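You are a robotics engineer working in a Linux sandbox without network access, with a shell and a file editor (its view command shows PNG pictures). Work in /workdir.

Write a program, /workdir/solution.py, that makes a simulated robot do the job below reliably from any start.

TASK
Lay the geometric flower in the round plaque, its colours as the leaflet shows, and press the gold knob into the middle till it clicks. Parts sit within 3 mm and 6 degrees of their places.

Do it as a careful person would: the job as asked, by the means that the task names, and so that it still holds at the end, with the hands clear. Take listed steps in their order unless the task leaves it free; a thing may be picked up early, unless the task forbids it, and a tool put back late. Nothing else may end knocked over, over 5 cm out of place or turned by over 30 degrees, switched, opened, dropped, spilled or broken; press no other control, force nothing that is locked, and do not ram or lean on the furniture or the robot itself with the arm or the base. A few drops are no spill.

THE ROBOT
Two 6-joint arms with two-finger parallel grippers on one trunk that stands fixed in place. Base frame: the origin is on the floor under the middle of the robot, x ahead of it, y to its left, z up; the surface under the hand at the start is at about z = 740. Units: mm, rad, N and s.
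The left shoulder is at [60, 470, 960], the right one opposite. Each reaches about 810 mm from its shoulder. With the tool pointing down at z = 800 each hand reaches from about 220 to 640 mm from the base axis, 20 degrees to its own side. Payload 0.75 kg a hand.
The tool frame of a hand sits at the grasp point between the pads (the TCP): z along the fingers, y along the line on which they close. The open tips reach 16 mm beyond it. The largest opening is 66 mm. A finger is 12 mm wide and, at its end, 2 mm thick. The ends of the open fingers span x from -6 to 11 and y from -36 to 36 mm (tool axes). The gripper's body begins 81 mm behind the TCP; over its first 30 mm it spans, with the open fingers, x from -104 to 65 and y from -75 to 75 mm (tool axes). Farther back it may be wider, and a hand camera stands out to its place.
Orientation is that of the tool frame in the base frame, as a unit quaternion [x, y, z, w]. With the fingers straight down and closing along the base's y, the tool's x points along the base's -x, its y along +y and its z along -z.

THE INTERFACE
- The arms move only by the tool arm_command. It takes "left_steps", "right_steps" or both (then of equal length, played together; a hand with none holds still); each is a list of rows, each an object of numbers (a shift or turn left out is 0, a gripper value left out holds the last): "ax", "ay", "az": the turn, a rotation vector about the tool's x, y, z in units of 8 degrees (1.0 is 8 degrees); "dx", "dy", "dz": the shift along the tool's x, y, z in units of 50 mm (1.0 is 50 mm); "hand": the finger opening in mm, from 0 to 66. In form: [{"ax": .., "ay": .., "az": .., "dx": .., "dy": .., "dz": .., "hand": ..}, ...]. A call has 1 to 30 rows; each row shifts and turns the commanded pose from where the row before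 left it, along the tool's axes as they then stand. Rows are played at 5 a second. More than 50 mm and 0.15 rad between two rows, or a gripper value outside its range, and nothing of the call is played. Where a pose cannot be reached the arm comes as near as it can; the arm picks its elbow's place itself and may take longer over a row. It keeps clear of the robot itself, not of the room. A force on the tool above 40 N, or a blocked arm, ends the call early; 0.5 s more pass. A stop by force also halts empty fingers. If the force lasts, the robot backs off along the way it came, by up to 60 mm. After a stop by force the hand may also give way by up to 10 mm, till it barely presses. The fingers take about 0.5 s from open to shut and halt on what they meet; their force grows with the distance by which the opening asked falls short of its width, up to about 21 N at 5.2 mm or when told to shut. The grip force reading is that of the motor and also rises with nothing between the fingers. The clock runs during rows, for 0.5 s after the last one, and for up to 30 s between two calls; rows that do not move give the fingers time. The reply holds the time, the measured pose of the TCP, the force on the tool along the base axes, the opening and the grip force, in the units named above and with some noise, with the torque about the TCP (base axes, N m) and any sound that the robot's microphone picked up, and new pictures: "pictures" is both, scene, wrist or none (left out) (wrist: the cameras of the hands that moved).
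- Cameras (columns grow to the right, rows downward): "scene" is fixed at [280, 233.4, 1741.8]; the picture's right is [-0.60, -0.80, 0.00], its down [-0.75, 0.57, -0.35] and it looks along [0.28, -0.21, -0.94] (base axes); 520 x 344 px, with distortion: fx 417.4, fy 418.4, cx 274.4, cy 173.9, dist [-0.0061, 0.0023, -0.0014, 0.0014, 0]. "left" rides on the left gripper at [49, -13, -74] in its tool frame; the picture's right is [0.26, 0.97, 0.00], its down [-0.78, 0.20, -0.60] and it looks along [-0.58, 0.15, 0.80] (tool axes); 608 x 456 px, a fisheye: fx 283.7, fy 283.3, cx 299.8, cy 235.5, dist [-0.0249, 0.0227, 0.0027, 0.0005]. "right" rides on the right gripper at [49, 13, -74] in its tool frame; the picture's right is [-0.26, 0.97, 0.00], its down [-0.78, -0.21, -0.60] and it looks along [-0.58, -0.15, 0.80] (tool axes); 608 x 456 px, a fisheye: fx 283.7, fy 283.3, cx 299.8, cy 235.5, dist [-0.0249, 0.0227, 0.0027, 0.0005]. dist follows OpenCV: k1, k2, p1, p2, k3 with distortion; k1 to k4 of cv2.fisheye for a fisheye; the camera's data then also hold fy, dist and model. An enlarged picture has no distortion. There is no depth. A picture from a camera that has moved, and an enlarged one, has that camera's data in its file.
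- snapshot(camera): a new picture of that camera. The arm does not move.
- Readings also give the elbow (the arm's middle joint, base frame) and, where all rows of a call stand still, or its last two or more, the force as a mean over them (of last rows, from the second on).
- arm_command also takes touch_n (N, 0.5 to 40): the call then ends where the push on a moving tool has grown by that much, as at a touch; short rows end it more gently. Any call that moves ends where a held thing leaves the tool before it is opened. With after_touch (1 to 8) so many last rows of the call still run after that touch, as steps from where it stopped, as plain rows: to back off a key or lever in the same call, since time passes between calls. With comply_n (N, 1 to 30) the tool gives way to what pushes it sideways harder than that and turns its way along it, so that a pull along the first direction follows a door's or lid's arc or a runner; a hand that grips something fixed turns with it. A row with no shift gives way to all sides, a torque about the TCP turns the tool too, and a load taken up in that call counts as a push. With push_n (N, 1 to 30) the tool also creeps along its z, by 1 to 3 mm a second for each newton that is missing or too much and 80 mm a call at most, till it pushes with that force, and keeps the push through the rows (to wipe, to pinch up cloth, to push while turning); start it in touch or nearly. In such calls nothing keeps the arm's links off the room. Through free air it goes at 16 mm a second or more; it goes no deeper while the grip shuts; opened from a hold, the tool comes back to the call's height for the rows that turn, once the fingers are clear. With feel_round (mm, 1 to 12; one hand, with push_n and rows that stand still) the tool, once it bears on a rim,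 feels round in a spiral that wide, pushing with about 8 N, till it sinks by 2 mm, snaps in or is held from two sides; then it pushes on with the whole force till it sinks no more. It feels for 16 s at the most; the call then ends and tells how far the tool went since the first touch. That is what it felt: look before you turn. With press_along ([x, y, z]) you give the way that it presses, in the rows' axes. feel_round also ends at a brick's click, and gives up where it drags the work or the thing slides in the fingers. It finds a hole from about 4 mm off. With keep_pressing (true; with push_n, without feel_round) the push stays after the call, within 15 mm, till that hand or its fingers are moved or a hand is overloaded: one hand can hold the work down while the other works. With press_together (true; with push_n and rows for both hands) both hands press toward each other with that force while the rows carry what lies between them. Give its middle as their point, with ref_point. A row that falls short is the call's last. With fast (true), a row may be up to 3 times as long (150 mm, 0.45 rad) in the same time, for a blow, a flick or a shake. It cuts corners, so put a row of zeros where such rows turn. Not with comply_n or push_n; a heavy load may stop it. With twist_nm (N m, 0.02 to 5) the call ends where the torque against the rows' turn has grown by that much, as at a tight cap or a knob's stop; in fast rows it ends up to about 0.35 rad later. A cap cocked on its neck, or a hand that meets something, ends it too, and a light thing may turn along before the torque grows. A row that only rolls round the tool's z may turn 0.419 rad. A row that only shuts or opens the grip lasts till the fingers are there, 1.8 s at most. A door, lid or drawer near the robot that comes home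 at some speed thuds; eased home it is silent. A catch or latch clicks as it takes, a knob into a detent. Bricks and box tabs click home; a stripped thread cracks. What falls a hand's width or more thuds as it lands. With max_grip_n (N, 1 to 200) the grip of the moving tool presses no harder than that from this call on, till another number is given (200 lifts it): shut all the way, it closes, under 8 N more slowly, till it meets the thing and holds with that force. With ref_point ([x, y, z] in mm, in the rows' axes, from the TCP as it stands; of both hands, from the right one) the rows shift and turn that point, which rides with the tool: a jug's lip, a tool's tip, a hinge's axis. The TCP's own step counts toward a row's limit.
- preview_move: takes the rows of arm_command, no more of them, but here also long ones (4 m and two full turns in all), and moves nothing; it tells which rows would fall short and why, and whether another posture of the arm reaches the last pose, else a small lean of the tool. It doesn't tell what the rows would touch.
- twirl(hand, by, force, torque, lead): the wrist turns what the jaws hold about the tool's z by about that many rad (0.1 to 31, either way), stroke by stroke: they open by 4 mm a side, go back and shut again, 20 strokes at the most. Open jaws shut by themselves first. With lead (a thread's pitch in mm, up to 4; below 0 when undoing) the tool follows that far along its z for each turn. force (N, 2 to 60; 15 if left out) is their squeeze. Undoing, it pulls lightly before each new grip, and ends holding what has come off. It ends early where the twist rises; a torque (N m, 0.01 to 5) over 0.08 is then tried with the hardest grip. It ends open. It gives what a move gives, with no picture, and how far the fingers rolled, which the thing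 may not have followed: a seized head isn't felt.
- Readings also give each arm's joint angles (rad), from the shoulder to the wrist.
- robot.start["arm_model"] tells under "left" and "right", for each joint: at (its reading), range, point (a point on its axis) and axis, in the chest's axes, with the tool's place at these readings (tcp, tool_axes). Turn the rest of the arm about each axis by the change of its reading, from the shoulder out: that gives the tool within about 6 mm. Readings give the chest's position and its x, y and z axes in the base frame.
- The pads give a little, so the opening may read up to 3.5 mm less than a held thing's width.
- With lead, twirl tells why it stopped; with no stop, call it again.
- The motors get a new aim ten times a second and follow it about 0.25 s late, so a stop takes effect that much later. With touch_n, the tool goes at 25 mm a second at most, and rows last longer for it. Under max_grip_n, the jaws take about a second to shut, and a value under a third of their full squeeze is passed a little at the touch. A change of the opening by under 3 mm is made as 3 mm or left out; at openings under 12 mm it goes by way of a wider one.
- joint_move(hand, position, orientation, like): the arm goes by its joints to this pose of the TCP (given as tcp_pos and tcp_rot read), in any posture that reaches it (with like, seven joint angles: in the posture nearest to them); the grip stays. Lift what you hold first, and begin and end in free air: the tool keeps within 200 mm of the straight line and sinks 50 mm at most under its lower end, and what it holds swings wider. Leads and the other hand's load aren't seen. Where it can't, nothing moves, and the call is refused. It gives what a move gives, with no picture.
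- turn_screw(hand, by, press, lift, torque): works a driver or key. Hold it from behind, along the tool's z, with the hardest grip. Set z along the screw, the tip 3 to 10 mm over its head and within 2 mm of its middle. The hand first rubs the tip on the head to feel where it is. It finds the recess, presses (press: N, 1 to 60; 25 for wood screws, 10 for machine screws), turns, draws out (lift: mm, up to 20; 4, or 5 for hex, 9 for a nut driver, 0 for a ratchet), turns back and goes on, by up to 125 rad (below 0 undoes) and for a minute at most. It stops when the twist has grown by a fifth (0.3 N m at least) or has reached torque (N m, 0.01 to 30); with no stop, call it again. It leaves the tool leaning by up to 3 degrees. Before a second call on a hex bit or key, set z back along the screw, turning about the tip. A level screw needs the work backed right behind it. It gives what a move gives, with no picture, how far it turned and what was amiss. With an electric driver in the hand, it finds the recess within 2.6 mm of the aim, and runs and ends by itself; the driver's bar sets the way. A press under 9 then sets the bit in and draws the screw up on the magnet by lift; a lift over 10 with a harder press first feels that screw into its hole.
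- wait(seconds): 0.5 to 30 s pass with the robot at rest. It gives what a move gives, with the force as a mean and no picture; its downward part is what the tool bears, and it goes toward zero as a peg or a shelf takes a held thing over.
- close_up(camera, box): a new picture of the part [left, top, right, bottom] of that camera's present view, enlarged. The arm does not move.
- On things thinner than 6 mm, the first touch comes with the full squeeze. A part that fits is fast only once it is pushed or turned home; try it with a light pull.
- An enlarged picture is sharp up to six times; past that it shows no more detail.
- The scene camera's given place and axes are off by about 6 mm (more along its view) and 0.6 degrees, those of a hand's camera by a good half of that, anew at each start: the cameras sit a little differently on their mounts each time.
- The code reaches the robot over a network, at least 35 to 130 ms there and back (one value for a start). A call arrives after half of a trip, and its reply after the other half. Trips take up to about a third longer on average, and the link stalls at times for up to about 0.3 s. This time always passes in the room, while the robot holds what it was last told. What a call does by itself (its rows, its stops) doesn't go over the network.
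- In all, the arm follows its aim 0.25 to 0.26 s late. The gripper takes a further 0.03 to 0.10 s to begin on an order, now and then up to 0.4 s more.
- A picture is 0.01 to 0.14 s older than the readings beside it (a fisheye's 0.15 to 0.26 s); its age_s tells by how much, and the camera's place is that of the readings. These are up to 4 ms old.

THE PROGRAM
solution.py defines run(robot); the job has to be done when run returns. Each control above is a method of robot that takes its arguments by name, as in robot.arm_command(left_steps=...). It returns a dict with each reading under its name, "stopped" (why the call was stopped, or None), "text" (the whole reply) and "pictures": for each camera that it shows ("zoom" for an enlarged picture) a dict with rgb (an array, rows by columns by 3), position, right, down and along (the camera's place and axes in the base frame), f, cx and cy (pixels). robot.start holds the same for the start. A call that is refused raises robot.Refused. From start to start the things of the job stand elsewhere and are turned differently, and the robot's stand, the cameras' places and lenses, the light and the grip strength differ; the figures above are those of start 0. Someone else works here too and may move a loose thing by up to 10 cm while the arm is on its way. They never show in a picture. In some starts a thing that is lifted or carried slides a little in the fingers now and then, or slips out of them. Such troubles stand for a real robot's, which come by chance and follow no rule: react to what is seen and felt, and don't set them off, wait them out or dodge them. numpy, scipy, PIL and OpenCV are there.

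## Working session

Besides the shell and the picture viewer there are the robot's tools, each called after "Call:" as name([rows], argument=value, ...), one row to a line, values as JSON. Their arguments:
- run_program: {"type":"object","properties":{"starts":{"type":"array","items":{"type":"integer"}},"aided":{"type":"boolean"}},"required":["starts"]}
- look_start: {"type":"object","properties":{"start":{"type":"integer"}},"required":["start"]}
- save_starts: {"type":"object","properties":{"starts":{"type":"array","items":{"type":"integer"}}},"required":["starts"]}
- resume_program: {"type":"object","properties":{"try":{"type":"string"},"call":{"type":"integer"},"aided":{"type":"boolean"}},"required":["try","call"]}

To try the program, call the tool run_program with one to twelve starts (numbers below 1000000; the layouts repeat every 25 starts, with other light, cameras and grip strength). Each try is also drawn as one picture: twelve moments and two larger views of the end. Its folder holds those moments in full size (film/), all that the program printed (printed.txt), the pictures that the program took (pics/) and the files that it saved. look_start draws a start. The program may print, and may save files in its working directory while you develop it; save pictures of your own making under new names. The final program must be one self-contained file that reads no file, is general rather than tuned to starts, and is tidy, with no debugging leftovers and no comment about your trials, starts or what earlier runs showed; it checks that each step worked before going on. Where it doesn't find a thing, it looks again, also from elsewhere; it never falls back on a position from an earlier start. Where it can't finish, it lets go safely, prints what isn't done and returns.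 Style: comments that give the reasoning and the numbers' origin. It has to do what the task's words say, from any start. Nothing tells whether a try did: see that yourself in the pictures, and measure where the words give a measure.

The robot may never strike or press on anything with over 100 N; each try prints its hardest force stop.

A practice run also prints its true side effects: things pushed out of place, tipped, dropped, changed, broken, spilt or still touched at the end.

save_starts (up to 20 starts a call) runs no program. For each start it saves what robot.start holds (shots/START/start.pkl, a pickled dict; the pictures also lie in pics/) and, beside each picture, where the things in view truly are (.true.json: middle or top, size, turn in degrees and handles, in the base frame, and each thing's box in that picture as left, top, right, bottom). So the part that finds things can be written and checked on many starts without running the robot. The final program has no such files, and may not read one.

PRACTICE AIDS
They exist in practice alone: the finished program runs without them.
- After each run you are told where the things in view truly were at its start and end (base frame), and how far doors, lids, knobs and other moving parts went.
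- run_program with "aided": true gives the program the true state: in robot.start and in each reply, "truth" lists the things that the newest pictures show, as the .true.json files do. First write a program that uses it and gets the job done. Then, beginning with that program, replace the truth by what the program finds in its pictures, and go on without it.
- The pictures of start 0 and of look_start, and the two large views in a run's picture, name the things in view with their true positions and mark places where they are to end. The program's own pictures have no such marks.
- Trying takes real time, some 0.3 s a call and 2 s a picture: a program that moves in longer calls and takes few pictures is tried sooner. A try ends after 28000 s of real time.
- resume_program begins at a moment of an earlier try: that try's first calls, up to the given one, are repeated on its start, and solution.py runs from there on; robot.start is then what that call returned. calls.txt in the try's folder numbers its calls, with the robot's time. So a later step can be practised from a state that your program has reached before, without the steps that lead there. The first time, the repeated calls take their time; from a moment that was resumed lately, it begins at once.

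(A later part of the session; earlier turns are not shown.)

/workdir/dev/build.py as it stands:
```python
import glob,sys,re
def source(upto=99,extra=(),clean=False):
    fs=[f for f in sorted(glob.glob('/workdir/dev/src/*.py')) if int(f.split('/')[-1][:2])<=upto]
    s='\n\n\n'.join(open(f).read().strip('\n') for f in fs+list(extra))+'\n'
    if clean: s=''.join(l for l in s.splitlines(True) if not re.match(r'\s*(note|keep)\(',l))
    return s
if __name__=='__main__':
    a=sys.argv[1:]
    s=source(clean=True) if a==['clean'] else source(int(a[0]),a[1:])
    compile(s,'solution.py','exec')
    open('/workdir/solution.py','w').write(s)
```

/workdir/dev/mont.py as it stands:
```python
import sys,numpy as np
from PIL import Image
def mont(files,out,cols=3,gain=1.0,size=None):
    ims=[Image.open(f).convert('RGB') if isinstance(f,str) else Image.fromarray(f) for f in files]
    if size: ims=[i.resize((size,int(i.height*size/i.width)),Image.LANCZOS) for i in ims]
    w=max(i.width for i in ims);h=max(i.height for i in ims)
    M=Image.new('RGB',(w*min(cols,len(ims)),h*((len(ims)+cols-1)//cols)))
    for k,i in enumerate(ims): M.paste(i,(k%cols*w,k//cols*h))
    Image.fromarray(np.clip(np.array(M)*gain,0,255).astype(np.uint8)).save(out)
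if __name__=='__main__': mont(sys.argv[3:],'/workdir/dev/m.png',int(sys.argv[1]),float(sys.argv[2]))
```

```bash
cd /workdir/dev; cat src/70_job.py src/75_slide.py src/90_run.py
```

```text
# ---------------------------------------------------------------- What is known of the table

# At this height of the fingertips, a held part passes 13 mm over one that lies loose on the plaque.
CARRY_Z = PLAQUE_Z + 38
# A hand can grasp up to 720 mm from its shoulder, and the view from above may be 25 mm off.
# What shows beyond that is print on the leaflet.
GRASP_REACH = 745


def raised(pose, z):
    """A tool pose moved straight up or down so that its fingertips are at this height."""
    return pose.shifted(EZ * (z - pose(FINGERTIP)[2]))


class Table:
    """The arms, the cameras, and what is known of the things on the table."""

    def __init__(self, robot):
        self.link = Link(robot)
        self.arms = self.left, self.right = Arm(self.link, "left"), Arm(self.link, "right")
        self.scene = SceneCamera(self.link)
        self.parked = {}  # arm: which of its parking poses it is in
        self.plaque = self.home = self.goal = None  # where the plaque is, was found, and is worked on
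        self.pattern = []  # the kind of part that belongs in each pocket
        self.seated = set()  # the pockets in which the right part has been seen
        self.clicks_before_knob = math.inf
        self.loose, self.wood = [], np.zeros((0, 2))
        self.missed = []  # places from which a part could not be taken
        self.draws, self.drawn = 0, 0  # how often the plaque was to be drawn in, and was
        self.stale = True  # whether things may have moved since the last look from above

    @property
    def clicked(self):
        """Whether a click was heard since the knob came to its hole."""
        return self.link.clicks > self.clicks_before_knob

    def pocket(self, index):
        return self.plaque @ POCKETS[index][1]

    def open_pockets(self, kind):
        return [k for k, wanted in enumerate(self.pattern) if wanted is kind and k not in self.seated]

    def is_laid(self, pose):
        return any(apart(pose.p, self.pocket(k).p) < SAME_PLACE / 2 for k in self.seated)

    def known_parts(self):
        return self.loose + [(self.pattern[k].sunk, self.pocket(k)) for k in self.seated]

    def support(self, point):
        """Height of what a loose part lies on, to within 6 mm."""
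        return PLAQUE_Z - 2 if apart(point, self.plaque.p) < PLAQUE_RADIUS else BOARD_Z

    def other(self, arm):
        return self.right if arm is self.left else self.left

    def nearest_arm(self, point):
        return min(self.arms, key=lambda arm: apart(point, arm.shoulder))

    def distance(self, point):
        return apart(point, self.nearest_arm(point).shoulder)

    def lift(self, arm):
        if arm.pose(FINGERTIP)[2] < CARRY_Z - 4:
            arm.steer(raised(arm.pose, CARRY_Z), step=12)

    def let_go(self, arm):
        """Take the load off the arm, so that it doesn't spring aside, open a little, and rise."""
        if arm.pose(FINGERTIP)[2] < CARRY_Z - 4:
            arm.steer(arm.pose, force=NO_FORCE)
        if arm.width > 5:
            arm.set_grip(arm.width + 7)
        arm.load = None
        self.lift(arm)

    def park(self, arm, choice=0):
        if self.parked.get(arm) == choice:
            return
        self.lift(arm)
        home = parking_poses(arm, self.scene.whole.pose.p)[choice]
        # Never lower than the start on the way: beside the table there may be furniture.
        above = home.shifted(EZ * max(0, arm.aim.p[2] - home.p[2]))
        play({arm: arm.route(arm.aim, above, 45) + [home]}, grip=66, rest=2)
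        self.parked[arm] = choice

    def unpark(self, arm):
        """Come forward high over the table's edge, clear of the robot's stand."""
        if self.parked.pop(arm, None) is not None:
            point = np.array([380, 0.6 * arm.shoulder[1], TABLE_Z + 200])
            arm.move(Pose(tool_axes(arm.bearing(point)), point), step=45, rest=2)

    def use(self, arm):
        """Clear the way for this arm."""
        self.park(self.other(arm))
        self.unpark(arm)
        return arm

    def travel(self, arm, pose, grip=None):
        """Over everything on the table to a point above this pose."""
        self.lift(arm)
        arm.steer(raised(pose, max(pose(FINGERTIP)[2], CARRY_Z)), step=35, grip=grip)

    def lookouts(self):
        """Pictures from high above the table by the hands' cameras, for what the scene camera misses."""
        for arm in self.arms:
            for x, y in ((340, 110), (430, 330), (330, 290)):
                self.lift(self.use(arm))
                arm.move(arm.reaching(np.array([x, y * arm.sign, TABLE_Z + 210]), 0.0, 0.06), grip=66, rest=3)
                yield arm.look()

    def find_plaque(self):
        """The plaque and a picture of it: from above with the arms folded in several ways, else by a hand's camera."""
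        yaw = self.plaque.yaw if self.plaque else 0.0
        for choice in range(4):
            for arm in self.arms:
                self.park(arm, choice)
            found = self.scene.plaque(yaw, self.seated)
            if found:
                return found
        for picture in self.lookouts():
            middle = Pose.flat(np.mean(WORK_X), picture.pose.p[1], PLAQUE_Z, yaw)
            seen = see_plaque(picture, middle, (np.ptp(WORK_X) / 2,), self.seated)
            if seen:
                picture.pose = flattened(seen) @ seen.inv() @ picture.pose
                for arm in self.arms:
                    self.park(arm)
                if self.scene.white is None:
                    self.scene.white = grout_white(self.scene.look(), flattened(seen))
                return flattened(seen), picture
        raise Trouble("the plaque is not in sight")

    def survey(self):
        """Fold the arms away, find the plaque and the loose parts, and check the laid ones."""
        self.plaque, picture = self.find_plaque()
        self.seated = {k for k in self.seated
                       if self.clicked and self.pattern[k] is KNOB or lies_in(picture, self.pattern[k], self.pocket(k))}
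        self.wood, self.loose = self.scene.wood(self.plaque), []
        self.add_loose(self.scene.parts(), self.scene.whole.pose.p)
        self.stale = False

    def add_loose(self, parts, eye):
        """Note parts that were spotted as if on a board. On the plaque they are 15 mm higher, so nearer to the eye."""
        for kind, pose in parts:
            view = eye - pose(EZ * kind.height / 2)
            higher = pose.shifted(view * 15 / view[2])
            if apart(higher.p, self.plaque.p) < PLAQUE_RADIUS:
                pose = higher
            known = self.is_laid(pose) or any(apart(pose.p, other.p) < SAME_PLACE for _, other in self.loose)
            if not known and self.distance(pose.p) < GRASP_REACH:
                self.loose.append((kind, pose))

    def find(self, picture, kind, rough, reach):
        """The pose of a part that lies on its bottom within reach of a rough pose, by a hand's picture; or None.

        A right fit agrees on three quarters of the edge or more, a wrong one on less than half.
        """
        xs, ys = (rough.p[k] + np.array([-reach - 40, reach + 40]) for k in (0, 1))
        spotted = [pose for other, pose, _ in spot_parts(picture, kind.colour, xs, ys, self.support(rough.p))
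                   if other is kind]
        best, most, enough = None, 0.55, 0.78 if kind.round else 0.87
        for pose in [rough] + sorted(spotted, key=lambda pose: apart(pose.p, rough.p)):
            # A fit that began far off may stop half way; a second one from there ends it.
            for _ in range(1 if kind.round else 2):
                # A part that was found where it was expected is not given up for a clearer one beside it.
                limit = SAME_PLACE if best and most > 0.7 else reach
                if most < enough and apart(pose.p, rough.p) < min(reach, limit):
                    pose, share = measure_part(picture, kind, pose)
                    note('find', kind.name, f1(pose.p), f1(eul(pose)), f2(share))
                    # A free tilt lets a wrong fit match more edge, so it has to show more.
                    share -= 0.17 * (pose.tilt > 0.06)
                    if share > most and pose.tilt < 0.6 and not self.is_laid(pose):
                        best, most = pose, share
        keep('find', pic=picture, name=kind.name, rough=rough, best=best, share=most)
        return best

    def see_plaque(self, picture):
        """The plaque as this hand's picture has it. Used as it is, it cancels what is left of the arm's errors."""
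        plaque = see_plaque(picture, self.plaque, (0, 25), self.seated)
        if plaque is None:
            keep('noplaque', pic=picture, plaque=self.plaque, seated=list(self.seated))
            raise Trouble("the plaque is not where it was seen")
        self.plaque = flattened(plaque)
        return plaque
# ---------------------------------------------------------------- Moving the plaque

def segment_distances(points, a, b):
    s = np.clip((points - a) @ (b - a) / ((b - a) @ (b - a) + 1e-9), 0, 1)
    return np.linalg.norm(points - a - s[:, None] * (b - a), axis=1)


def working_place(table):
    """Where the plaque should lie for the arms to reach all pockets, with a free way there.

    At x = 362, as the arms read it, the hands that work at its near rim just keep clear of the robot's stand.
    """
    near = Pose(POINTING_DOWN, [362, 0, PLAQUE_Z])
    least = 2 * near.p[0] - np.mean([arm.reading(near).p[0] for arm in table.arms])
    obstacles = np.vstack([table.wood] + [pose(lifted(kind.outline))[:, :2] for kind, pose in table.loose])
    rings = [(table.nearest_arm(pose.p), WIDE_RING if kind.turns == 1 else SLIM_RING + 20)
             for kind, pose in table.loose]

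    def cost(goal):
        gap = segment_distances(obstacles, table.plaque.p[:2], goal).min(initial=999) - PLAQUE_RADIUS
        return max((apart(goal, arm.shoulder) + ring for arm, ring in rings), default=0) + 2 * max(0, 14 - gap)

    goals = (np.array([least + x, y]) for x in range(0, 40, 6) for y in sorted(range(-60, 70, 5), key=abs))
    return Pose.flat(*min(goals, key=cost), PLAQUE_Z, table.plaque.yaw)


def pushing_pose(arm, tips, drawing):
    """For drawing, the hands turn their narrow camera sides to each other; for pushing, the cameras face the plaque."""
    return arm.tips_at(tips, arm.sign * (1.1 if drawing else 0.1), 0.06)


def set_fingers(table, spots, drawing):
    """Lower each hand's closed fingertips at its spot in the plaque's frame.

    For drawing they go onto a pocket's floor, for pushing half way down the rim.
    """
    plaque = table.plaque
    for arm, spot in zip(table.arms, spots):
        table.unpark(arm)
        table.travel(arm, pushing_pose(arm, plaque(spot) + EZ * 50, drawing), grip=66)
    for arm, spot in zip(table.arms, spots):
        arm.steer(pushing_pose(arm, plaque(spot) + EZ * 28, drawing))
        seen = table.see_plaque(arm.look())
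        if apart(seen.p, plaque.p) > 20:
            raise Trouble("the plaque has been moved")
        top = pushing_pose(arm, seen(spot), drawing)
        arm.steer(top.shifted(EZ * 16), grip=0)
        if drawing:
            arm.steer(top.shifted(-EZ * POCKET_DEPTH), force=-3 * EZ, step=5)
        else:
            arm.steer(top.shifted(-EZ * PLAQUE_HEIGHT / 2), force=NO_FORCE, step=5)
        note('fingers', f1(arm.pose.p - top.p), f1(arm.lag), f1(math.degrees(math.pi - arm.pose.tilt)))
        if arm.pose.p[2] > top.p[2] - POCKET_DEPTH / 2:
            raise Trouble("the fingers came down on the plaque's top")


def slide(table, goal, drawing):
    """Move the plaque to a goal with both hands' fingertips, against its friction of about 15 N.

    One arm alone is too soft across its plane for that; two brace each other. They still trail by
    centimetres, so each stroke adds what is missing. It ends early if a finger rides up or an arm is held back.
    """
    arms = table.arms

    def tips():
        return np.array([arm.pose(FINGERTIP) for arm in arms])

    starts = tips()
    ways = (goal @ table.plaque.inv())(starts) - starts
    ways += 10 * unit(ways)  # the room between the fingers and what they push on
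    # Pushing runs along the arms' stiff planes, where long strokes would drive the force up to the robot's stop.
    stroke = 25 if drawing else 11
    length = np.linalg.norm(ways, axis=1).max()
    leans = [pushing_pose(arm, start, drawing).R for arm, start in zip(arms, starts)]
    for count in range(int(1.7 * length / stroke) + 6):
        now = tips()
        done, risen = ((now - starts) * ways).sum() / (ways * ways).sum() * length, (now - starts)[:, 2]
        forces = np.array([arm.force for arm in arms])
        note('slide', f1(done), f1(now), [(f1(a.lag), f1(a.force)) for a in arms])
        if done > length - 3 or max(np.linalg.norm(arm.lag) for arm in arms) > 62 or risen.max() > 7:
            break
        wanted = starts + ways * min(1, (done + stroke) / length)
        # The plaque fixes the distance between the hands, so they are moved as one rigid body.
        spin = wrap(heading(wanted[0] - wanted[1]) - heading(now[0] - now[1]))
        strokes = (wanted - now).mean(0) + 0.5 * spin * np.cross(EZ, now - now.mean(0))
        if drawing:
            # The first pull lifts the fingers by 2 mm; to press them down any further would only add friction.
            strokes[:, 2] = -1.0 * (count < 2)
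        else:
            # The strokes shrink as the force nears the robot's stop at 40 N. An arm that pushes outward also
            # bears down, which adds to the plaque's friction: the aim rises to keep that near 5 N.
            strokes *= np.clip((36 - np.linalg.norm(forces, axis=1).max()) / 14, 0.3, 1)
            strokes[:, 2] = np.clip(0.25 * (forces[:, 2] - 5) - 0.3 * risen, -1.5, 2)
        moves = {}
        for k, arm in enumerate(arms):
            lean = pushing_pose(arm, wanted[k], drawing).R
            change, leans[k] = turn_vector(lean @ leans[k].T), lean
            moves[arm] = [Pose(turn(s * change) @ arm.aim.R, arm.aim(FINGERTIP) + s * strokes[k]) @ Pose(p=-FINGERTIP)
                          for s in (1 / 3, 2 / 3, 1)]
        play(moves, rest=2)
    # The load is taken off before the fingers rise, or they would spring forward.
    play({arm: arm.route(arm.aim, arm.read.shifted(-3 * unit(way)), 15) for arm, way in zip(arms, ways)}, rest=2)
    play({arm: [arm.aim.shifted(EZ * z) for z in (15, 30, 45, 60)] for arm in arms})
    table.stale = True


def draw_in(table):
    """Draw the plaque to its working place by two empty outer pockets. True once it is there, or as near as it gets."""
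    plaque = table.plaque
    if not table.drawn:
        table.home, table.goal = plaque, working_place(table)
    travel = table.goal.p - plaque.p
    spots = [POCKETS[k][1]([8, 0, 0]) for k in range(6, 12) if k not in table.seated]
    pairs = [(a, b) for a in spots for b in spots if (plaque(a) - plaque(b))[1] > 150]  # a hand is 150 mm wide
    note('DRAW', f1(plaque.p), f1(math.degrees(plaque.yaw)), 'goal', f1(table.goal.p), f1(math.degrees(table.goal.yaw)))
    # Each further draw gains less, so the goal widens.
    there = np.linalg.norm(travel) < 15 + 10 * table.drawn and abs(wrap(plaque.yaw - table.goal.yaw)) < 0.3
    if there or not pairs or table.draws >= 6:
        return True
    table.draws += 1

    def cost(pair):
        """The arms pull best side by side and at about 530 mm from their shoulders."""
        points = plaque(pair) + travel / 2
        return sum(abs(apart(p, arm.shoulder) - 530) for p, arm in zip(points, table.arms)) + 0.3 * np.ptp(points[:, 0])

    set_fingers(table, min(pairs, key=cost), drawing=True)
    table.drawn += 1
    slide(table, table.goal, drawing=True)
    return False


def push_back(table):
    """Push the plaque back to where it was found. True once it is there, well within the task's 5 cm."""
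    if table.home is None or apart(table.home.p, table.plaque.p) < 35:
        return True
    travel = table.home.p - table.plaque.p
    note('BACK', f1(table.plaque.p), f1(math.degrees(table.plaque.yaw)), 'home', f1(table.home.p), f1(math.degrees(table.home.yaw)))
    if abs(heading(travel)) > 1.2:
        raise Trouble("the plaque lies beside or beyond its place, where the hands cannot push it from")
    behind = math.pi + np.clip(0.6 * heading(travel), -0.3, 0.3) - table.plaque.yaw
    # At 50 degrees to each side the fingers cradle the disc, and each arm pushes along its stiff plane.
    # They go farther round where the robot's stand leaves them no room there.
    for spread in np.radians([50, 56, 62, 68]):
        spots = [(PLAQUE_RADIUS + 14) * level(behind + side * spread) for side in (-1, 1)]
        if all(arm.reaches(Pose(tool_axes(arm.sign * 0.1), table.plaque(spot) - 6 * EX), 0.07)
               for arm, spot in zip(table.arms, spots)):
            break
    note('spread', f1(math.degrees(spread)))
    set_fingers(table, spots, drawing=False)
    slide(table, table.plaque.shifted(travel), drawing=False)
    return False
# ---------------------------------------------------------------- The job

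def free_hands(table):
    """Lay down what a hand still holds, and bring the fingers clear of the work."""
    for arm in table.arms:
        if is_holding(arm):
            put_down(table, arm)
        elif arm not in table.parked:
            table.let_go(arm)


def persist(table, tries, step, *arguments):
    """Repeat a step till it says that it is done. After any trouble, free the hands and look afresh."""
    troubles = 0
    for _ in range(tries):
        try:
            if table.stale:
                free_hands(table)
                table.survey()
            if step(table, *arguments):
                return
            troubles = 0
        except FAULTS as trouble:
            print("Looking again:", trouble)
            note('TROUBLE', trouble, '' if isinstance(trouble, Trouble) else __import__('traceback').format_exc())
            troubles, table.stale = troubles + 1, True
            if troubles >= min(tries, 10):  # by then each part of a kind has been tried three times
                raise
    raise Trouble("a step did not come to its end")


def read_leaflet(table):
    """Learn which colour belongs in which pocket. The plaque looks the same after a sixth of a turn."""
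    y = table.plaque.p[1]

    def pictures():
        yield table.scene.look(leaflet_plane(y)([(up, across, 0) for up in PAGE_X for across in PAGE_Y]))
        yield table.scene.look()
        yield from table.lookouts()

    for picture in pictures():
        flower = read_flower(picture, y)
        if flower:
            yaw, table.pattern = flower
            table.plaque = nearest_turn(table.plaque, yaw)
            return True
    raise Trouble("the leaflet cannot be read")


def calibrate_arm(table, arm):
    """A plaque that was moved meanwhile would pass for an error of the arm, so it is looked for once more."""
    calibrate(table.use(arm), table.plaque)
    if apart(table.find_plaque()[0].p, table.plaque.p) > 6:
        raise Trouble("the plaque has been moved")
    return True


def lay_next(table, kinds):
    """Lay one more part, in the leaflet's order: the inner ring, the outer one, the knob. True when none is left."""
    kind = next((kind for kind in kinds if table.open_pockets(kind)), None)
    if kind is None:
        return True
    if draw_in(table):
        lay(table, kind)
    return False


def make_flower(table):
    persist(table, 4, read_leaflet)
    for arm in table.arms:
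        persist(table, 4, calibrate_arm, arm)
    # Each part may take three rounds or so. The looks from above between the stages check all pockets again,
    # and what has come out is laid anew.
    table.stale = True
    persist(table, 45, lay_next, PETALS)
    table.stale = True
    persist(table, 14, lay_next, KINDS)
    persist(table, 4, press_knob)
    persist(table, 8, lay_next, KINDS)


def put_back(table):
    table.stale = True
    persist(table, 5, push_back)


def withdraw(table):
    """Whatever went before, the hands end empty and folded away."""
    free_hands(table)
    for arm in table.arms:
        if arm not in table.parked:
            table.park(arm)


def run(robot):
    table = Table(robot)
    for stage, failure in ((make_flower, "Giving up"), (put_back, "The plaque is not back in its place"),
                           (withdraw, "The hands may not be clear")):
        try:
            stage(table)
        except FAULTS as trouble:
            print(f"{failure}: {trouble}")
    missing = [kind.name for kind in KINDS for _ in table.open_pockets(kind)]
    if missing or not table.pattern:
        print("Not laid:", ", ".join(missing) or "all parts")
    if not table.clicked:
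        print("The knob has not clicked.")
    elif not missing:
        print("The flower is laid and the knob has clicked.")
```

```bash
cd /workdir; ls; ls -d */030* 2>/dev/null | head -20; cat dev/S.py dev/summ.py dev/dbg.py
```

```text
dev
pics
runs
shots
solution.py
start0
runs/030_start25
runs/030_start26
runs/030_start27
runs/030_start28
runs/030_start29
runs/030_start30
runs/030_start33
runs/030_start34
runs/030_start35
runs/030_start40
runs/030_start43
runs/030_start44
import build as _b, pickle, json, time, glob, sys
from PIL import Image
from mont import mont
_s=_b.source(); open('/workdir/dev/_all.py','w').write(_s)
exec(compile(_s,'/workdir/dev/_all.py','exec'))
def note(*a): pass
def keep(*a,**k): pass
def f1(v): return np.round(np.asarray(v, float), 1).tolist()
def f2(v): return np.round(np.asarray(v, float), 2).tolist()
np.set_printoptions(precision=2,suppress=True,linewidth=200)
def eul(P): return np.degrees(Rotation.from_matrix(P.R).as_euler('xyz'))
def unplain(v):
    if isinstance(v,tuple) and len(v) and isinstance(v[0],str) and v[0]=='Pose': return Pose(v[1],v[2])
    if isinstance(v,tuple) and len(v) and isinstance(v[0],str) and v[0]=='Picture':
        p=Picture.__new__(Picture); p.__dict__.update({k:unplain(x) for k,x in v[1].items()}); return p
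    if isinstance(v,list): return [unplain(x) for x in v]
    if isinstance(v,dict): return {k:unplain(x) for k,x in v.items()}
    return v
def load(run): return unplain(pickle.load(open(f'/workdir/runs/{run}/log.pkl','rb')))
def truth_of(n):
    out={}
    for c in ('scene','left','right'):
        t=json.load(open(f'/workdir/shots/{n}/pics/000_{c}.true.json')); t=t['things'] if isinstance(t,dict) else t
        for x in t: out[(x['name'],tuple(x['centre']))]=x
    return list(out.values())
def overlay(pic,kind,pose,im=None,col=(255,0,255),up=1):
    im=(pic.rgb.copy() if up==1 else cv2.resize(pic.rgb,None,fx=up,fy=up,interpolation=cv2.INTER_CUBIC)) if im is None else im
    c=kind.silhouette(pose.inv().p); pts=np.vstack([np.linspace(a,b,5) for a,b in zip(c,np.roll(c,-1,0))])
    uv=(pic.pixels(pose(pts))+.5)*up-.5; cv2.polylines(im,[np.int32(uv*16)],True,col,1,cv2.LINE_AA,4); return im
KN={k.name:k for k in KINDS}
def pic_file(path, white=None):
    d=json.load(open(path[:-4]+'.json')); d['rgb']=np.array(Image.open(path).convert('RGB')); return Picture(d,white)
import sys,glob,re
for d in sorted(glob.glob(f'/workdir/runs/{sys.argv[1]}_start*')):
    L=open(d+'/notes.txt').read().split('\n')
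    c=lambda w:sum(w in l for l in L)
    print(d[-11:],'plans',c(' PLAN '),'level',c(' level '),'dips',sum(' dip ' in l and ' dip ' not in p for p,l in zip(L,L[1:])),'putdown',c('PUT DOWN'),'askew',c('ASKEW'),'draw',c(' fingers ')//2, 'press',[l.split()[2] for l in L if ' press ' in l][-1:])
    for l in L:
        if 'TROUBLE' in l or ' TEXT ' in l and 'snap' not in l: print('    ',l[:150])
import pickle
LOG = []; NOTES = []; SPY = []
BUDGET = 1400
class Budget(BaseException): pass
def note(*a): NOTES.append(f'{SPY[0].n if SPY else 0} ' + ' '.join(map(str, a)))
class Spy:
    def __init__(s, robot):
        SPY[:] = [s]; s.r = robot; s.start = robot.start; s.Refused = robot.Refused; s.n = 0; s.t = 0; s.truth = robot.start.get('truth')
    def __getattr__(s, name):
        f = getattr(s.r, name)
        def g(**kw):
            if s.n > BUDGET: raise Budget()
            r = f(**kw); s.n += 1; s.t = r.get('time_s', s.t)
            if s.n == 1: note('KEYS', [k for k in r if not k.startswith(('left', 'right'))])
            if r.get('truth'): s.truth = r['truth']
            if r.get('stopped'): print('   STOPPED', s.n, r['stopped'][:70]); note('STOPPED', r['stopped'])
            odd = [l for l in r['text'].split('\n') if not l.startswith(('left_', 'right_', 'time_s', 'chest', 'left joints', 'right joints', 'stopped', 'taken', 'stops so far', 'force stops so far')) and 'it has an f' not in l and l.strip()]
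            if odd and name != 'preview_move': note('TEXT', odd, [k for k in r if not k.startswith(('left', 'right'))])
            return r
        return g
def f1(v): return np.round(np.asarray(v, float), 1).tolist()
def f2(v): return np.round(np.asarray(v, float), 2).tolist()
def eul(P): return np.degrees(Rotation.from_matrix(P.R).as_euler('xyz'))
def plain(v):
    if isinstance(v, Pose): return ('Pose', v.R, v.p)
    if isinstance(v, Picture): return ('Picture', {k: plain(x) for k, x in v.__dict__.items() if k in ('rgb','pose','focal','middle','fisheye','dist','read','tool','white')})
    if isinstance(v, (list, tuple)): return [plain(x) for x in v]
    if isinstance(v, dict): return {k: plain(x) for k, x in v.items()}
    return v
def keep(tag, **kw): LOG.append(dict(tag=tag, n=SPY[0].n if SPY else 0, **plain(kw)))
def dump(): pickle.dump(LOG, open('log.pkl', 'wb')); open('notes.txt', 'w').write('\n'.join(NOTES) + '\n')
_run = run
def run(robot):
    try: _run(Spy(robot))
    finally: print('calls', SPY[0].n, 't', SPY[0].t); dump()
```

```bash
cd /workdir; grep -n -E "PLAN|pick err|TROUBLE|width|find " runs/030_start43/notes.txt | tail -60 | cut -c1-200; echo; grep -n -E "DRAW|fingers|slide" runs/030_start33/notes.txt | head -50 | cut -c1-260
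```

```text
149:178 PLAN teal petal pocket 5 direct True lengthwise False [0.0, -0.14] cost 0.1 opening 41.0
151:181 find teal petal [476.5, 279.1, 743.3] [-0.0, -0.0, -1.1] 0.82
153:181 find teal petal [476.5, 279.1, 743.3] [-0.0, -0.0, -1.1] 0.82
155:181 find teal petal [476.5, 279.1, 743.3] [-0.0, -0.0, -1.1] 0.82
157:181 find teal petal [476.5, 279.1, 743.3] [-0.0, -0.0, -1.1] 0.82
158:183 pick err [-0.2, -0.3, -0.3]
159:184 width 23.9
178:204 find teal petal [480.0, 214.7, 744.1] [-0.0, -0.0, 7.7] 0.93
179:204 PLAN teal petal pocket 3 direct True lengthwise False [0.0, 0.0] cost 0.0 opening 41.0
181:207 find teal petal [479.8, 215.2, 744.2] [0.0, -0.0, 6.5] 0.96
182:209 pick err [-1.3, -0.1, -0.3]
183:210 width 23.9
201:229 find teal petal [567.4, 292.4, 743.2] [-0.0, 0.0, 40.6] 0.98
202:229 PLAN teal petal pocket 1 direct True lengthwise False [0.0, 0.0] cost 0.0 opening 41.0
204:232 find teal petal [566.9, 293.2, 744.4] [0.0, -0.0, 39.7] 0.94
205:234 pick err [0.5, 0.3, 1.0]
206:235 width 23.9
225:257 find blue petal [551.7, -154.3, 745.7] [-0.0, -0.0, 25.9] 0.95
226:257 PLAN blue petal pocket 6 direct True lengthwise False [0.0, -0.35] cost 0.4 opening 51.9
228:261 find blue petal [550.9, -155.0, 744.6] [-0.0, 0.0, 25.6] 0.95
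229:263 pick err [-0.2, -0.7, -1.0]
230:264 width 34.9
248:283 find blue petal [646.6, -335.6, 745.2] [-0.0, 0.0, 148.6] 0.96
249:283 PLAN blue petal pocket 10 direct True lengthwise False [0.0, 0.21] cost 0.1 opening 51.9
251:286 find blue petal [644.9, -334.6, 745.1] [-0.0, -0.0, 149.9] 0.93
252:288 pick err [-1.0, 0.1, -0.6]
253:289 width 34.9
270:308 find blue petal [674.3, -160.8, 742.5] [12.8, 2.4, 91.0] 0.89
272:308 find blue petal [674.3, -160.8, 742.5] [12.8, 2.4, 91.0] 0.89
274:308 find blue petal [674.3, -160.8, 742.5] [12.8, 2.4, 91.0] 0.89
276:308 find blue petal [674.3, -160.8, 742.5] [12.8, 2.4, 91.0] 0.89
277:308 PLAN blue petal pocket 8 direct False lengthwise True [0.0, 0.84] cost 8.3 opening 66.0
279:312 find blue petal [672.0, -160.8, 742.1] [12.7, 0.0, 92.9] 0.99
281:312 find blue petal [672.0, -160.8, 742.1] [12.7, 0.0, 92.9] 0.99
283:312 find blue petal [672.1, -161.1, 742.2] [11.8, 1.5, 92.9] 0.92
285:312 find blue petal [672.1, -161.1, 742.2] [11.8, 1.5, 92.9] 0.92
286:314 pick err [-1.3, -0.5, -3.7]
287:315 pick err [1.7, 0.2, 3.0]
288:316 pick err [0.6, 1.6, 3.3]
289:317 pick err [1.1, 1.0, 2.4]
290:318 width 0.0
291:318 TROUBLE a blue petal did not come between the fingers 
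303:331 find blue petal [715.1, -159.5, 738.7] [0.0, 0.0, 27.5] 0.92
304:331 TROUBLE a blue petal lies out of reach 
316:342 find blue petal [714.9, -159.2, 739.0] [0.0, 0.0, 27.7] 1.0
317:342 TROUBLE a blue petal lies out of reach 
329:370 find blue petal [715.2, -159.4, 739.0] [-0.0, 0.0, 27.6] 0.97
330:370 TROUBLE a blue petal lies out of reach 
342:398 find blue petal [714.9, -159.2, 738.7] [-0.0, 0.0, 27.6] 0.99
343:398 TROUBLE a blue petal lies out of reach 
355:426 find blue petal [714.9, -159.4, 739.0] [0.0, 0.0, 27.6] 1.0
356:426 TROUBLE a blue petal lies out of reach 
368:453 find blue petal [714.9, -159.5, 738.9] [0.0, 0.0, 27.7] 1.0
369:453 TROUBLE a blue petal lies out of reach 
381:481 find blue petal [715.0, -159.3, 739.0] [-0.0, 0.0, 27.6] 1.0
382:481 TROUBLE a blue petal lies out of reach 
394:508 find blue petal [714.7, -159.3, 739.0] [0.0, 0.0, 27.6] 0.95
395:508 TROUBLE a blue petal lies out of reach 
407:536 find blue petal [714.9, -159.4, 738.9] [0.0, 0.0, 27.7] 0.98
408:536 TROUBLE a blue petal lies out of reach 

49:64 DRAW [592.9, -74.0, 762.0] 36.0 goal [369.1, -15.0, 762.0] 36.0
51:72 fingers [-0.2, 0.8, -10.1] [4.0, -1.9, 4.8] 17.5
53:76 fingers [-1.0, -1.0, -6.9] [0.9, -0.1, 6.2] 1.7
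54:76 slide 0.0 [[530.9, 10.0, 751.4], [550.4, -169.3, 754.8]] [([4.0, -1.9, 4.8], [1.0, -0.6, 2.1]), ([0.9, -0.1, 6.2], [-4.6, -2.7, 7.2])]
55:77 slide 14.5 [[515.2, 16.6, 751.9], [538.1, -167.9, 755.2]] [([11.9, -1.4, 6.6], [10.5, -7.6, 3.9]), ([12.6, -5.4, 7.3], [8.8, 4.5, 6.0])]
56:78 slide 33.2 [[496.2, 23.6, 755.8], [521.3, -164.2, 756.7]] [([16.2, -0.5, 12.0], [9.7, -6.0, 9.1]), ([20.9, -8.0, 9.6], [16.1, 6.9, 4.5])]
57:79 slide 61.7 [[455.7, 29.3, 740.6], [504.2, -164.9, 758.4]] [([-0.6, -0.7, -2.5], [-3.2, 3.6, 0.4]), ([29.5, -14.2, 11.2], [16.5, 3.7, 5.1])]
58:80 slide 83.0 [[441.0, 43.2, 734.0], [478.9, -163.6, 758.5]] [([1.2, 1.2, -8.7], [3.3, -3.2, -1.6]), ([34.2, -21.6, 11.4], [15.9, 0.3, 5.8])]
59:81 slide 105.0 [[422.5, 54.5, 734.1], [456.4, -157.7, 758.3]] [([2.9, 3.9, -8.7], [5.1, -5.2, -2.0]), ([39.6, -23.3, 11.2], [14.4, -1.9, 7.5])]
60:82 slide 129.3 [[401.3, 60.0, 733.9], [430.1, -152.2, 758.5]] [([3.7, 4.1, -8.9], [6.1, -4.5, -1.7]), ([40.9, -22.7, 11.4], [14.4, -0.8, 4.7])]
61:83 slide 154.0 [[375.8, 62.9, 734.0], [406.6, -147.2, 758.3]] [([1.3, 1.3, -8.8], [2.9, -3.7, -1.9]), ([43.6, -23.5, 11.3], [13.4, -1.5, 2.4])]
62:84 slide 182.7 [[354.1, 71.6, 735.0], [375.2, -132.4, 758.1]] [([1.6, 1.8, -7.9], [3.3, -3.5, -2.3]), ([38.5, -16.9, 11.1], [14.0, -1.5, 10.4])]
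63:85 slide 203.7 [[329.1, 74.6, 735.9], [358.3, -129.9, 758.5]] [([1.8, 1.5, -7.0], [3.4, -4.2, -2.2]), ([46.6, -18.2, 11.5], [14.0, -3.7, 8.1])]
64:86 slide 226.1 [[307.0, 80.4, 736.5], [337.1, -124.3, 758.4]] [([2.4, 1.2, -6.4], [3.3, -4.0, -2.2]), ([51.7, -18.9, 11.4], [17.6, -4.2, 8.1])]
65:87 slide 244.8 [[292.9, 84.0, 736.7], [315.3, -117.2, 758.5]] [([1.9, 0.8, -6.3], [2.6, -3.6, -2.1]), ([47.7, -15.5, 11.5], [14.9, -3.8, 10.8])]
67:99 DRAW [421.1, -89.2, 762.0] 46.1 goal [369.1, -15.0, 762.0] 36.0
69:107 fingers [-1.1, 0.4, -9.6] [2.3, -2.1, 4.9] 0.3
71:111 fingers [-0.7, -2.2, -6.6] [2.1, 2.3, 8.3] 0.3
72:111 slide 0.0 [[444.0, 10.4, 752.7], [494.1, -163.2, 755.0]] [([2.3, -2.1, 4.9], [0.4, -0.7, 0.8]), ([2.1, 2.3, 8.3], [-4.0, -3.9, 8.7])]
73:112 slide 9.8 [[433.1, 19.7, 750.0], [491.9, -157.3, 755.1]] [([3.1, -11.4, 3.1], [11.4, -15.6, 1.9]), ([15.7, -9.7, 9.3], [1.3, -3.8, 7.2])]
74:113 slide 28.1 [[418.5, 31.3, 751.1], [481.5, -142.9, 755.2]] [([-3.4, -19.1, 5.2], [7.8, -15.0, 3.2]), ([22.8, -12.0, 10.3], [10.2, 0.3, 9.2])]
75:114 slide 48.0 [[409.5, 45.5, 751.4], [466.4, -129.5, 755.3]] [([-9.4, -25.9, 5.4], [6.0, -16.0, 1.9]), ([25.6, -14.5, 10.4], [8.8, 0.7, 9.8])]
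76:115 slide 69.8 [[403.9, 61.3, 751.8], [449.4, -113.1, 755.5]] [([-13.4, -31.6, 5.8], [4.6, -17.1, 2.4]), ([25.8, -15.0, 10.6], [8.2, -2.3, 7.2])]
77:116 slide 90.2 [[394.8, 74.3, 751.9], [437.0, -94.3, 756.9]] [([-19.5, -39.2, 5.9], [2.7, -18.4, 1.7]), ([30.3, -13.7, 11.9], [7.3, -1.7, 8.8])]
78:117 slide 98.9 [[395.8, 81.6, 751.8], [429.4, -87.6, 757.7]] [([-22.9, -40.9, 5.8], [0.9, -18.5, 2.7]), ([31.8, -12.7, 12.6], [9.9, 1.9, 7.2])]
80:127 DRAW [377.1, -25.2, 762.0] 46.6 goal [369.1, -15.0, 762.0] 36.0
104:155 DRAW [375.1, -27.4, 762.0] 46.8 goal [369.1, -15.0, 762.0] 36.0
135:182 DRAW [376.2, -26.1, 762.0] 46.6 goal [369.1, -15.0, 762.0] 36.0
149:202 DRAW [377.1, -25.2, 762.0] 46.6 goal [369.1, -15.0, 762.0] 36.0
176:232 DRAW [375.4, -26.4, 762.0] 46.6 goal [369.1, -15.0, 762.0] 36.0
200:258 DRAW [376.9, -27.1, 762.0] 46.8 goal [369.1, -15.0, 762.0] 36.0
229:283 DRAW [375.3, -26.9, 762.0] 46.7 goal [369.1, -15.0, 762.0] 36.0
254:310 DRAW [375.5, -26.7, 762.0] 46.6 goal [369.1, -15.0, 762.0] 36.0
291:340 DRAW [378.1, -22.0, 762.0] 46.6 goal [369.1, -15.0, 762.0] 36.0
314:365 DRAW [376.5, -24.7, 762.0] 46.8 goal [369.1, -15.0, 762.0] 36.0
350:391 DRAW [375.6, -23.1, 762.0] 46.7 goal [369.1, -15.0, 762.0] 36.0
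375:418 DRAW [378.9, -22.6, 762.0] 46.6 goal [369.1, -15.0, 762.0] 36.0
411:444 DRAW [377.4, -22.0, 762.0] 46.7 goal [369.1, -15.0, 762.0] 36.0
447:478 DRAW [377.1, -25.2, 762.0] 46.6 goal [369.1, -15.0, 762.0] 36.0
508:543 fingers [0.5, -1.5, -9.3] [4.8, -3.8, 7.2] 0.1
510:547 fingers [-0.0, -0.1, -10.8] [3.1, 1.6, 5.0] 0.2
511:547 slide 0.0 [[301.8, 89.5, 752.8], [273.0, -117.2, 751.6]] [([4.8, -3.8, 7.2], [0.3, -1.3, 0.5]), ([3.1, 1.6, 5.0], [1.4, 1.0, 1.8])]
512:548 slide 7.3 [[308.2, 89.3, 748.1], [280.3, -122.9, 748.1]] [([0.5, -1.7, 3.7], [-2.8, 3.8, 1.1]), ([-0.4, -1.4, 2.4], [-1.5, -2.3, 0.6])]
513:549 slide 15.8 [[316.9, 88.4, 747.9], [288.6, -122.9, 748.5]] [([-2.3, -1.6, 3.1], [-3.0, 4.8, 1.5]), ([-2.8, -0.3, 2.8], [-3.9, -3.8, 1.8])]
514:550 slide 16.0 [[317.0, 88.4, 747.7], [288.9, -122.8, 748.3]] [([-13.0, 0.5, 2.5], [-13.9, 14.1, 12.4]), ([-12.9, 2.4, 2.6], [-7.6, -3.1, 2.6])]
515:551 slide 28.2 [[331.1, 85.6, 747.9], [299.0, -124.9, 748.6]] [([-9.0, 0.1, 0.6], [-8.7, 10.0, 5.4]), ([-12.3, 2.8, 2.5], [-8.0, -6.4, 4.4])]
516:552 slide 36.1 [[340.8, 84.5, 748.7], [305.1, -125.0, 749.4]] [([-9.4, 1.5, -0.1], [-10.1, 10.5, 3.6]), ([-17.6, 5.8, 2.6], [-12.0, -6.7, 6.6])]
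517:553 slide 49.6 [[352.8, 80.9, 750.0], [319.0, -129.1, 749.7]] [([-6.3, 1.6, 0.3], [-7.5, 8.3, 1.7]), ([-15.9, 6.1, 1.8], [-10.4, -5.0, 3.6])]
518:554 slide 61.3 [[362.2, 77.0, 750.4], [331.8, -133.7, 749.8]] [([-6.5, 0.6, 0.7], [-9.7, 8.4, 3.5]), ([-15.0, 5.0, 1.7], [-10.8, -5.3, 3.9])]
519:555 slide 72.3 [[371.7, 74.8, 750.6], [343.8, -136.1, 750.2]] [([-7.7, -0.2, 0.6], [-8.8, 9.2, 3.8]), ([-14.4, 4.2, 1.8], [-9.1, -5.5, 2.0])]
```

```bash
cd /workdir; for d in runs/030_*; do echo $d; grep -E "PLAN|pick err|TROUBLE" $d/notes.txt | cut -c1-130 | awk '/PLAN/{printf "\n%s |", $0; next}{printf " %s", $0}' | sed -e 's/[0-9]* pick err//g' -e 's/PLAN //' -e 's/direct //;s/lengthwise //' | awk 'gsub(/\[/,"[")>2' ; done | cut -c1-260
```

```text
runs/030_start25
227 teal petal pocket 1 True False [0.0, -0.49] cost 1.0 opening 41.0 |  [2.1, -1.7, 2.9]  [-1.2, 1.3, -2.8]  [-1.2, 0.4, -0.2]
306 blue petal pocket 8 True False [0.0, -0.21] cost 0.2 opening 51.9 |  [0.7, 1.7, 1.8]  [-1.8, -0.3, -2.4]
360 green petal pocket 7 True False [0.0, -0.07] cost 0.0 opening 51.9 |  [-2.9, -0.9, -1.9]  [0.1, 0.1, -0.1]
runs/030_start26
228 teal petal pocket 1 True False [3.14, 0.0] cost 0.0 opening 41.0 |  [1.5, 1.5, 2.6]  [-0.4, 0.6, -1.4]
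284 blue petal pocket 10 True False [0.0, 0.0] cost 0.0 opening 51.9 |  [-2.0, 1.1, 1.1]  [-0.1, 1.4, 0.7]
405 green petal pocket 7 False False [3.14, 0.49] cost 3.7 opening 51.9 |  [-2.1, 0.5, 1.0]  [-1.7, -0.2, -0.5]
runs/030_start27
182 yellow petal pocket 2 True False [0.0, 0.14] cost 0.8 opening 41.0 |  [-4.3, 1.0, -6.5]  [1.4, -0.0, 2.4]  [0.3, 0.1, 3.8]  [1.0, -0.4, 2.5]
364 blue petal pocket 6 False False [0.0, 0.56] cost 4.2 opening 51.9 |  [-1.3, -1.6, -3.2]  [2.6, 2.9, 4.2]  [2.5, 3.2, 5.5]  [0.6, 0.8, 1.4]
436 green petal pocket 7 True False [0.0, -0.49] cost 0.7 opening 51.9 |  [-3.6, -0.3, -1.7]  [1.5, 0.0, 0.3]
runs/030_start28
runs/030_start29
runs/030_start30
117 yellow petal pocket 4 True False [0.0, 0.21] cost 0.1 opening 41.0 |  [-2.3, 0.5, -3.2]  [1.3, -1.3, 5.7]  [0.6, -0.1, 5.5]  [0.6, -0.2, 2.9] 128 TROUBLE stopped in row 7 (left hand): the held thing left the tool; the commanded pose is now the measured one
167 yellow petal pocket 0 True False [0.0, -0.63] cost 3.8 opening 44.9 |  [0.3, -0.9, 2.3]  [1.2, 1.4, 0.9]
502 gold knob pocket 12 True False [0.0, -0.14] cost 0.1 opening 44.0 |  [-1.1, 0.9, -3.6]  [-0.1, 0.7, 0.4]
runs/030_start33
184 yellow petal pocket 2 True False [3.14, 0.7] cost 2.7 opening 43.3 |  [-1.6, 0.6, -3.9]  [2.0, -1.8, 3.9]  [2.4, -2.0, 5.5]  [1.8, -1.7, 4.2] 192 TROUBLE a yellow petal or something beside it is under a finger 
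205 yellow petal pocket 2 True False [3.14, 0.7] cost 2.7 opening 43.3 |  [-1.4, 0.6, -3.3]  [2.0, -0.1, 4.3]  [1.6, -0.0, 3.7]  [0.0, 0.8, -0.5]
234 teal petal pocket 5 True False [0.0, 0.14] cost 0.1 opening 41.0 |  [-2.5, 0.4, -1.6]  [-0.3, -0.3, -1.2]
285 teal petal pocket 1 True False [3.14, 0.49] cost 0.8 opening 41.0 |  [1.6, -2.7, 1.7]  [1.4, -1.7, 1.2]  [1.5, -1.7, 3.1]  [1.6, -1.6, 3.4]
runs/030_start34
181 yellow petal pocket 2 True False [0.0, 0.21] cost 0.2 opening 41.0 |  [0.9, -0.1, 2.2]  [0.9, 0.4, 1.5]
367 green petal pocket 11 True False [3.14, -0.35] cost 0.8 opening 51.9 |  [1.8, 0.6, 2.4]  [1.2, 0.3, 0.8]
505 gold knob pocket 12 True False [0.0, 0.0] cost 0.0 opening 44.0 |  [1.8, -1.6, 1.0]  [0.9, -0.2, -0.3]
runs/030_start35
360 green petal pocket 7 True False [3.14, -0.35] cost 0.4 opening 51.9 |  [2.4, 1.8, 1.8]  [1.0, -0.0, 0.1]
449 gold knob pocket 12 True False [0.0, -0.14] cost 0.1 opening 44.0 |  [1.1, -0.2, 3.9]  [-0.1, -0.5, -0.2]
runs/030_start40
128 yellow petal pocket 0 True False [0.0, 0.0] cost 0.0 opening 41.0 |  [-2.9, 1.0, -2.0]  [4.5, -1.3, 4.8]  [4.7, -1.4, 4.1]  [4.6, -1.3, 4.2] 136 TROUBLE a yellow petal or something beside it is under a finger 
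253 teal petal pocket 1 True False [0.0, 0.0] cost 0.7 opening 41.0 |  [2.8, -0.3, 5.2]  [-3.0, 1.1, -5.8]  [1.5, 0.0, 3.8]  [-1.8, 0.6, -3.1]
335 blue petal pocket 8 True False [0.0, -0.63] cost 2.6 opening 53.7 |  [0.2, 1.9, 1.8]  [-1.1, -0.5, -0.7]
runs/030_start43
308 blue petal pocket 8 False True [0.0, 0.84] cost 8.3 opening 66.0 |  [-1.3, -0.5, -3.7]  [1.7, 0.2, 3.0]  [0.6, 1.6, 3.3]  [1.1, 1.0, 2.4] 318 TROUBLE a blue petal did not come between the fingers  331 TROUBLE a blue petal lies out of reach  342 TROUBLE a b
runs/030_start44
228 teal petal pocket 1 True False [0.0, 0.28] cost 0.2 opening 41.0 |  [-1.8, 0.9, -4.1]  [-0.2, 0.1, 2.2]  [-0.5, 0.4, -0.4]
457 gold knob pocket 12 True False [0.0, -0.49] cost 0.8 opening 44.1 |  [-1.6, 1.8, -4.0]  [1.9, -0.9, 3.6]  [1.5, -0.7, 2.8]  [-0.6, 0.7, -1.9]
```

```bash
cd /workdir/dev; cat src/20_shapes.py; cd /workdir; grep -h -A12 "lengthwise True" runs/02[0-9]_*/notes.txt runs/030*/notes.txt | grep -E "PLAN|pick err|width|TROUBLE|PUT" | cut -c1-120 | head -80
```

```text
# ---------------------------------------------------------------- The plaque

def mirrored(half):
    """Anticlockwise outline from its upper half, which starts and ends on the x axis."""
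    half = np.array(half, float)
    return np.vstack([half, half[-2:0:-1] * [1, -1]])


def regular(radius, corners, phase=0.0):
    a = phase + np.arange(corners) * 2 * math.pi / corners
    return radius * np.c_[np.cos(a), np.sin(a)]


def edge_normals(outline):
    along = unit(np.roll(outline, -1, 0) - outline)
    return np.c_[along[:, 1], -along[:, 0]]


def grown(outline, by):
    """The outline with each edge moved outward."""
    n = edge_normals(outline)
    before = np.roll(n, 1, 0)
    return outline + by * (n + before) / (1 + (n * before).sum(1, keepdims=True))


def lifted(xy, z=0.0):
    return np.c_[xy, np.full(len(xy), z)]


def along_edge(a, b, pitch, margin):
    """Points on a line, kept off its ends, where corners blur the edge."""
    length = np.linalg.norm(b - a)
    count = max(1, int((length - 2 * margin) / pitch) + 1)
    s = np.linspace(margin, length - margin, count) if count > 1 else np.array([length / 2])
    return a + s[:, None] * (b - a) / length


# The table's height is the task's. All other sizes are the kit's own, measured in enlarged pictures.
# The plaque's frame is in the middle of its top, with x through a slim pocket.
TABLE_Z = 740.0
PLAQUE_RADIUS, PLAQUE_HEIGHT, POCKET_DEPTH = 124.0, 22.0, 6.0
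PLAQUE_Z = TABLE_Z + PLAQUE_HEIGHT
SLIM_POCKET = mirrored([(28.64, 0), (19.18, 8.45), (8.02, 13.01), (-8.02, 13.01), (-19.18, 8.45), (-28.64, 0)])
WIDE_POCKET = mirrored([(20.45, 0), (15.31, 11.26), (7.1, 18.44), (-7.1, 18.44), (-36.83, 0)])
KNOB_HOLE = regular(14.89, 12, math.pi / 12)
SLIM_RING, WIDE_RING = 51.52, 95.2
SIXTH = math.pi / 3
# Outline and place of six slim pockets, of six wide ones between and beyond them, and of the knob's hole.
POCKETS = ([(SLIM_POCKET, Pose.flat(*level(k * SIXTH) * SLIM_RING, k * SIXTH)) for k in range(6)]
           + [(WIDE_POCKET, Pose.flat(*level((k + .5) * SIXTH) * WIDE_RING, (k + .5) * SIXTH)) for k in range(6)]
           + [(KNOB_HOLE, Pose())])
297 PLAN blue petal pocket 6 direct False lengthwise True [3.14, 0.49] cost 6.9 opening 66.0
303 pick err [-1.4, 0.2, -0.6]
304 width 54.5
305 PUT DOWN [405.0, -245.0, 740.0]
313 PLAN blue petal pocket 6 direct True lengthwise False [0.0, -0.42] cost 1.2 opening 53.7
318 pick err [-1.4, -0.2, -0.1]
799 PLAN yellow petal pocket 2 direct False lengthwise True [3.14, -0.77] cost 7.8 opening 66.0
804 pick err [0.8, -0.6, 0.8]
805 width 54.5
806 PUT DOWN [405.0, 245.0, 740.0]
807 TROUBLE stopped in row 4 (left hand): the held thing left the tool; the commanded pose is now the measured one
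378 PLAN green petal pocket 9 direct False lengthwise True [3.14, 0.49] cost 6.8 opening 66.0
384 pick err [0.6, 0.5, 0.4]
385 width 54.6
386 PUT DOWN [405.0, -420.0, 740.0]
394 PLAN green petal pocket 9 direct True lengthwise False [0.0, 0.0] cost 0.0 opening 51.9
399 pick err [-1.0, 0.4, -0.1]
314 PLAN blue petal pocket 6 direct False lengthwise True [3.14, 0.49] cost 6.9 opening 66.0
320 pick err [0.2, 1.0, 2.6]
321 pick err [-0.3, -0.5, -1.0]
322 width 54.5
323 PUT DOWN [405.0, -245.0, 740.0]
331 PLAN blue petal pocket 6 direct True lengthwise False [0.0, -0.42] cost 1.2 opening 53.7
419 PLAN green petal pocket 9 direct False lengthwise True [3.14, 0.49] cost 6.8 opening 66.0
425 pick err [-2.1, 2.0, -2.4]
426 pick err [0.2, 0.8, 0.3]
427 width 54.6
428 PUT DOWN [405.0, -420.0, 740.0]
316 PLAN blue petal pocket 8 direct False lengthwise True [0.0, -0.84] cost 8.4 opening 66.0
322 pick err [0.6, -0.3, 1.2]
323 width 54.5
324 PUT DOWN [405.0, -270.0, 740.0]
306 PLAN blue petal pocket 8 direct False lengthwise True [0.0, -0.63] cost 7.3 opening 66.0
311 pick err [1.0, 1.8, -0.3]
312 pick err [1.2, 1.0, 1.3]
313 width 54.4
314 PUT DOWN [380.0, -270.0, 740.0]
311 PLAN blue petal pocket 8 direct False lengthwise True [0.0, -0.49] cost 6.7 opening 66.0
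317 pick err [1.0, 0.8, 0.9]
318 width 54.4
319 PUT DOWN [380.0, -270.0, 740.0]
327 PLAN blue petal pocket 8 direct True lengthwise False [0.0, 0.0] cost 0.0 opening 51.9
332 pick err [-0.3, -0.5, -0.0]
388 PLAN green petal pocket 9 direct False lengthwise True [3.14, 0.7] cost 8.0 opening 66.0
393 pick err [0.6, 1.4, -0.1]
394 width 54.6
395 PUT DOWN [405.0, -295.0, 740.0]
308 PLAN blue petal pocket 8 direct False lengthwise True [0.0, 0.84] cost 8.6 opening 66.0
314 pick err [-0.6, 1.5, -2.3]
315 pick err [1.3, -1.3, -1.2]
316 width 54.5
317 PUT DOWN [671.7, -135.5, 742.5]
325 PLAN blue petal pocket 8 direct False lengthwise True [0.0, 0.84] cost 8.5 opening 66.0
330 pick err [-1.5, -0.2, -3.0]
331 pick err [4.5, 3.3, 8.1]
332 pick err [2.2, 1.3, 4.4]
333 pick err [0.4, 0.4, 1.0]
347 PLAN blue petal pocket 8 direct False lengthwise True [3.14, 0.7] cost 7.8 opening 66.0
353 pick err [0.5, 0.6, -1.7]
354 pick err [2.3, 1.5, 4.2]
355 pick err [2.3, 0.5, 4.2]
356 pick err [0.8, -0.9, 0.5]
357 width 54.3
358 PUT DOWN [405.0, -295.0, 740.0]
366 PLAN blue petal pocket 8 direct True lengthwise False [3.14, 0.0] cost 0.0 opening 51.9
310 PLAN blue petal pocket 8 direct False lengthwise True [3.14, 0.56] cost 7.0 opening 66.0
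316 pick err [0.1, 0.8, -0.4]
317 width 54.5
318 PUT DOWN [380.0, -270.0, 740.0]
124 PLAN yellow petal pocket 4 direct False lengthwise True [0.0, 0.49] cost 6.7 opening 66.0
127 TROUBLE a yellow petal is not where it was seen 
194 PLAN yellow petal pocket 2 direct False lengthwise True [0.0, 0.56] cost 6.9 opening 66.0
199 pick err [0.2, -0.6, 1.4]
200 width 54.5
201 PUT DOWN [380.0, 295.0, 740.0]
390 PLAN blue petal pocket 6 direct False lengthwise True [3.14, 0.56] cost 7.0 opening 66.0
396 pick err [-0.8, 0.2, -2.4]
397 pick err [1.8, 0.6, 4.6]
398 pick err [-1.9, -0.3, -1.4]
399 width 54.5
```

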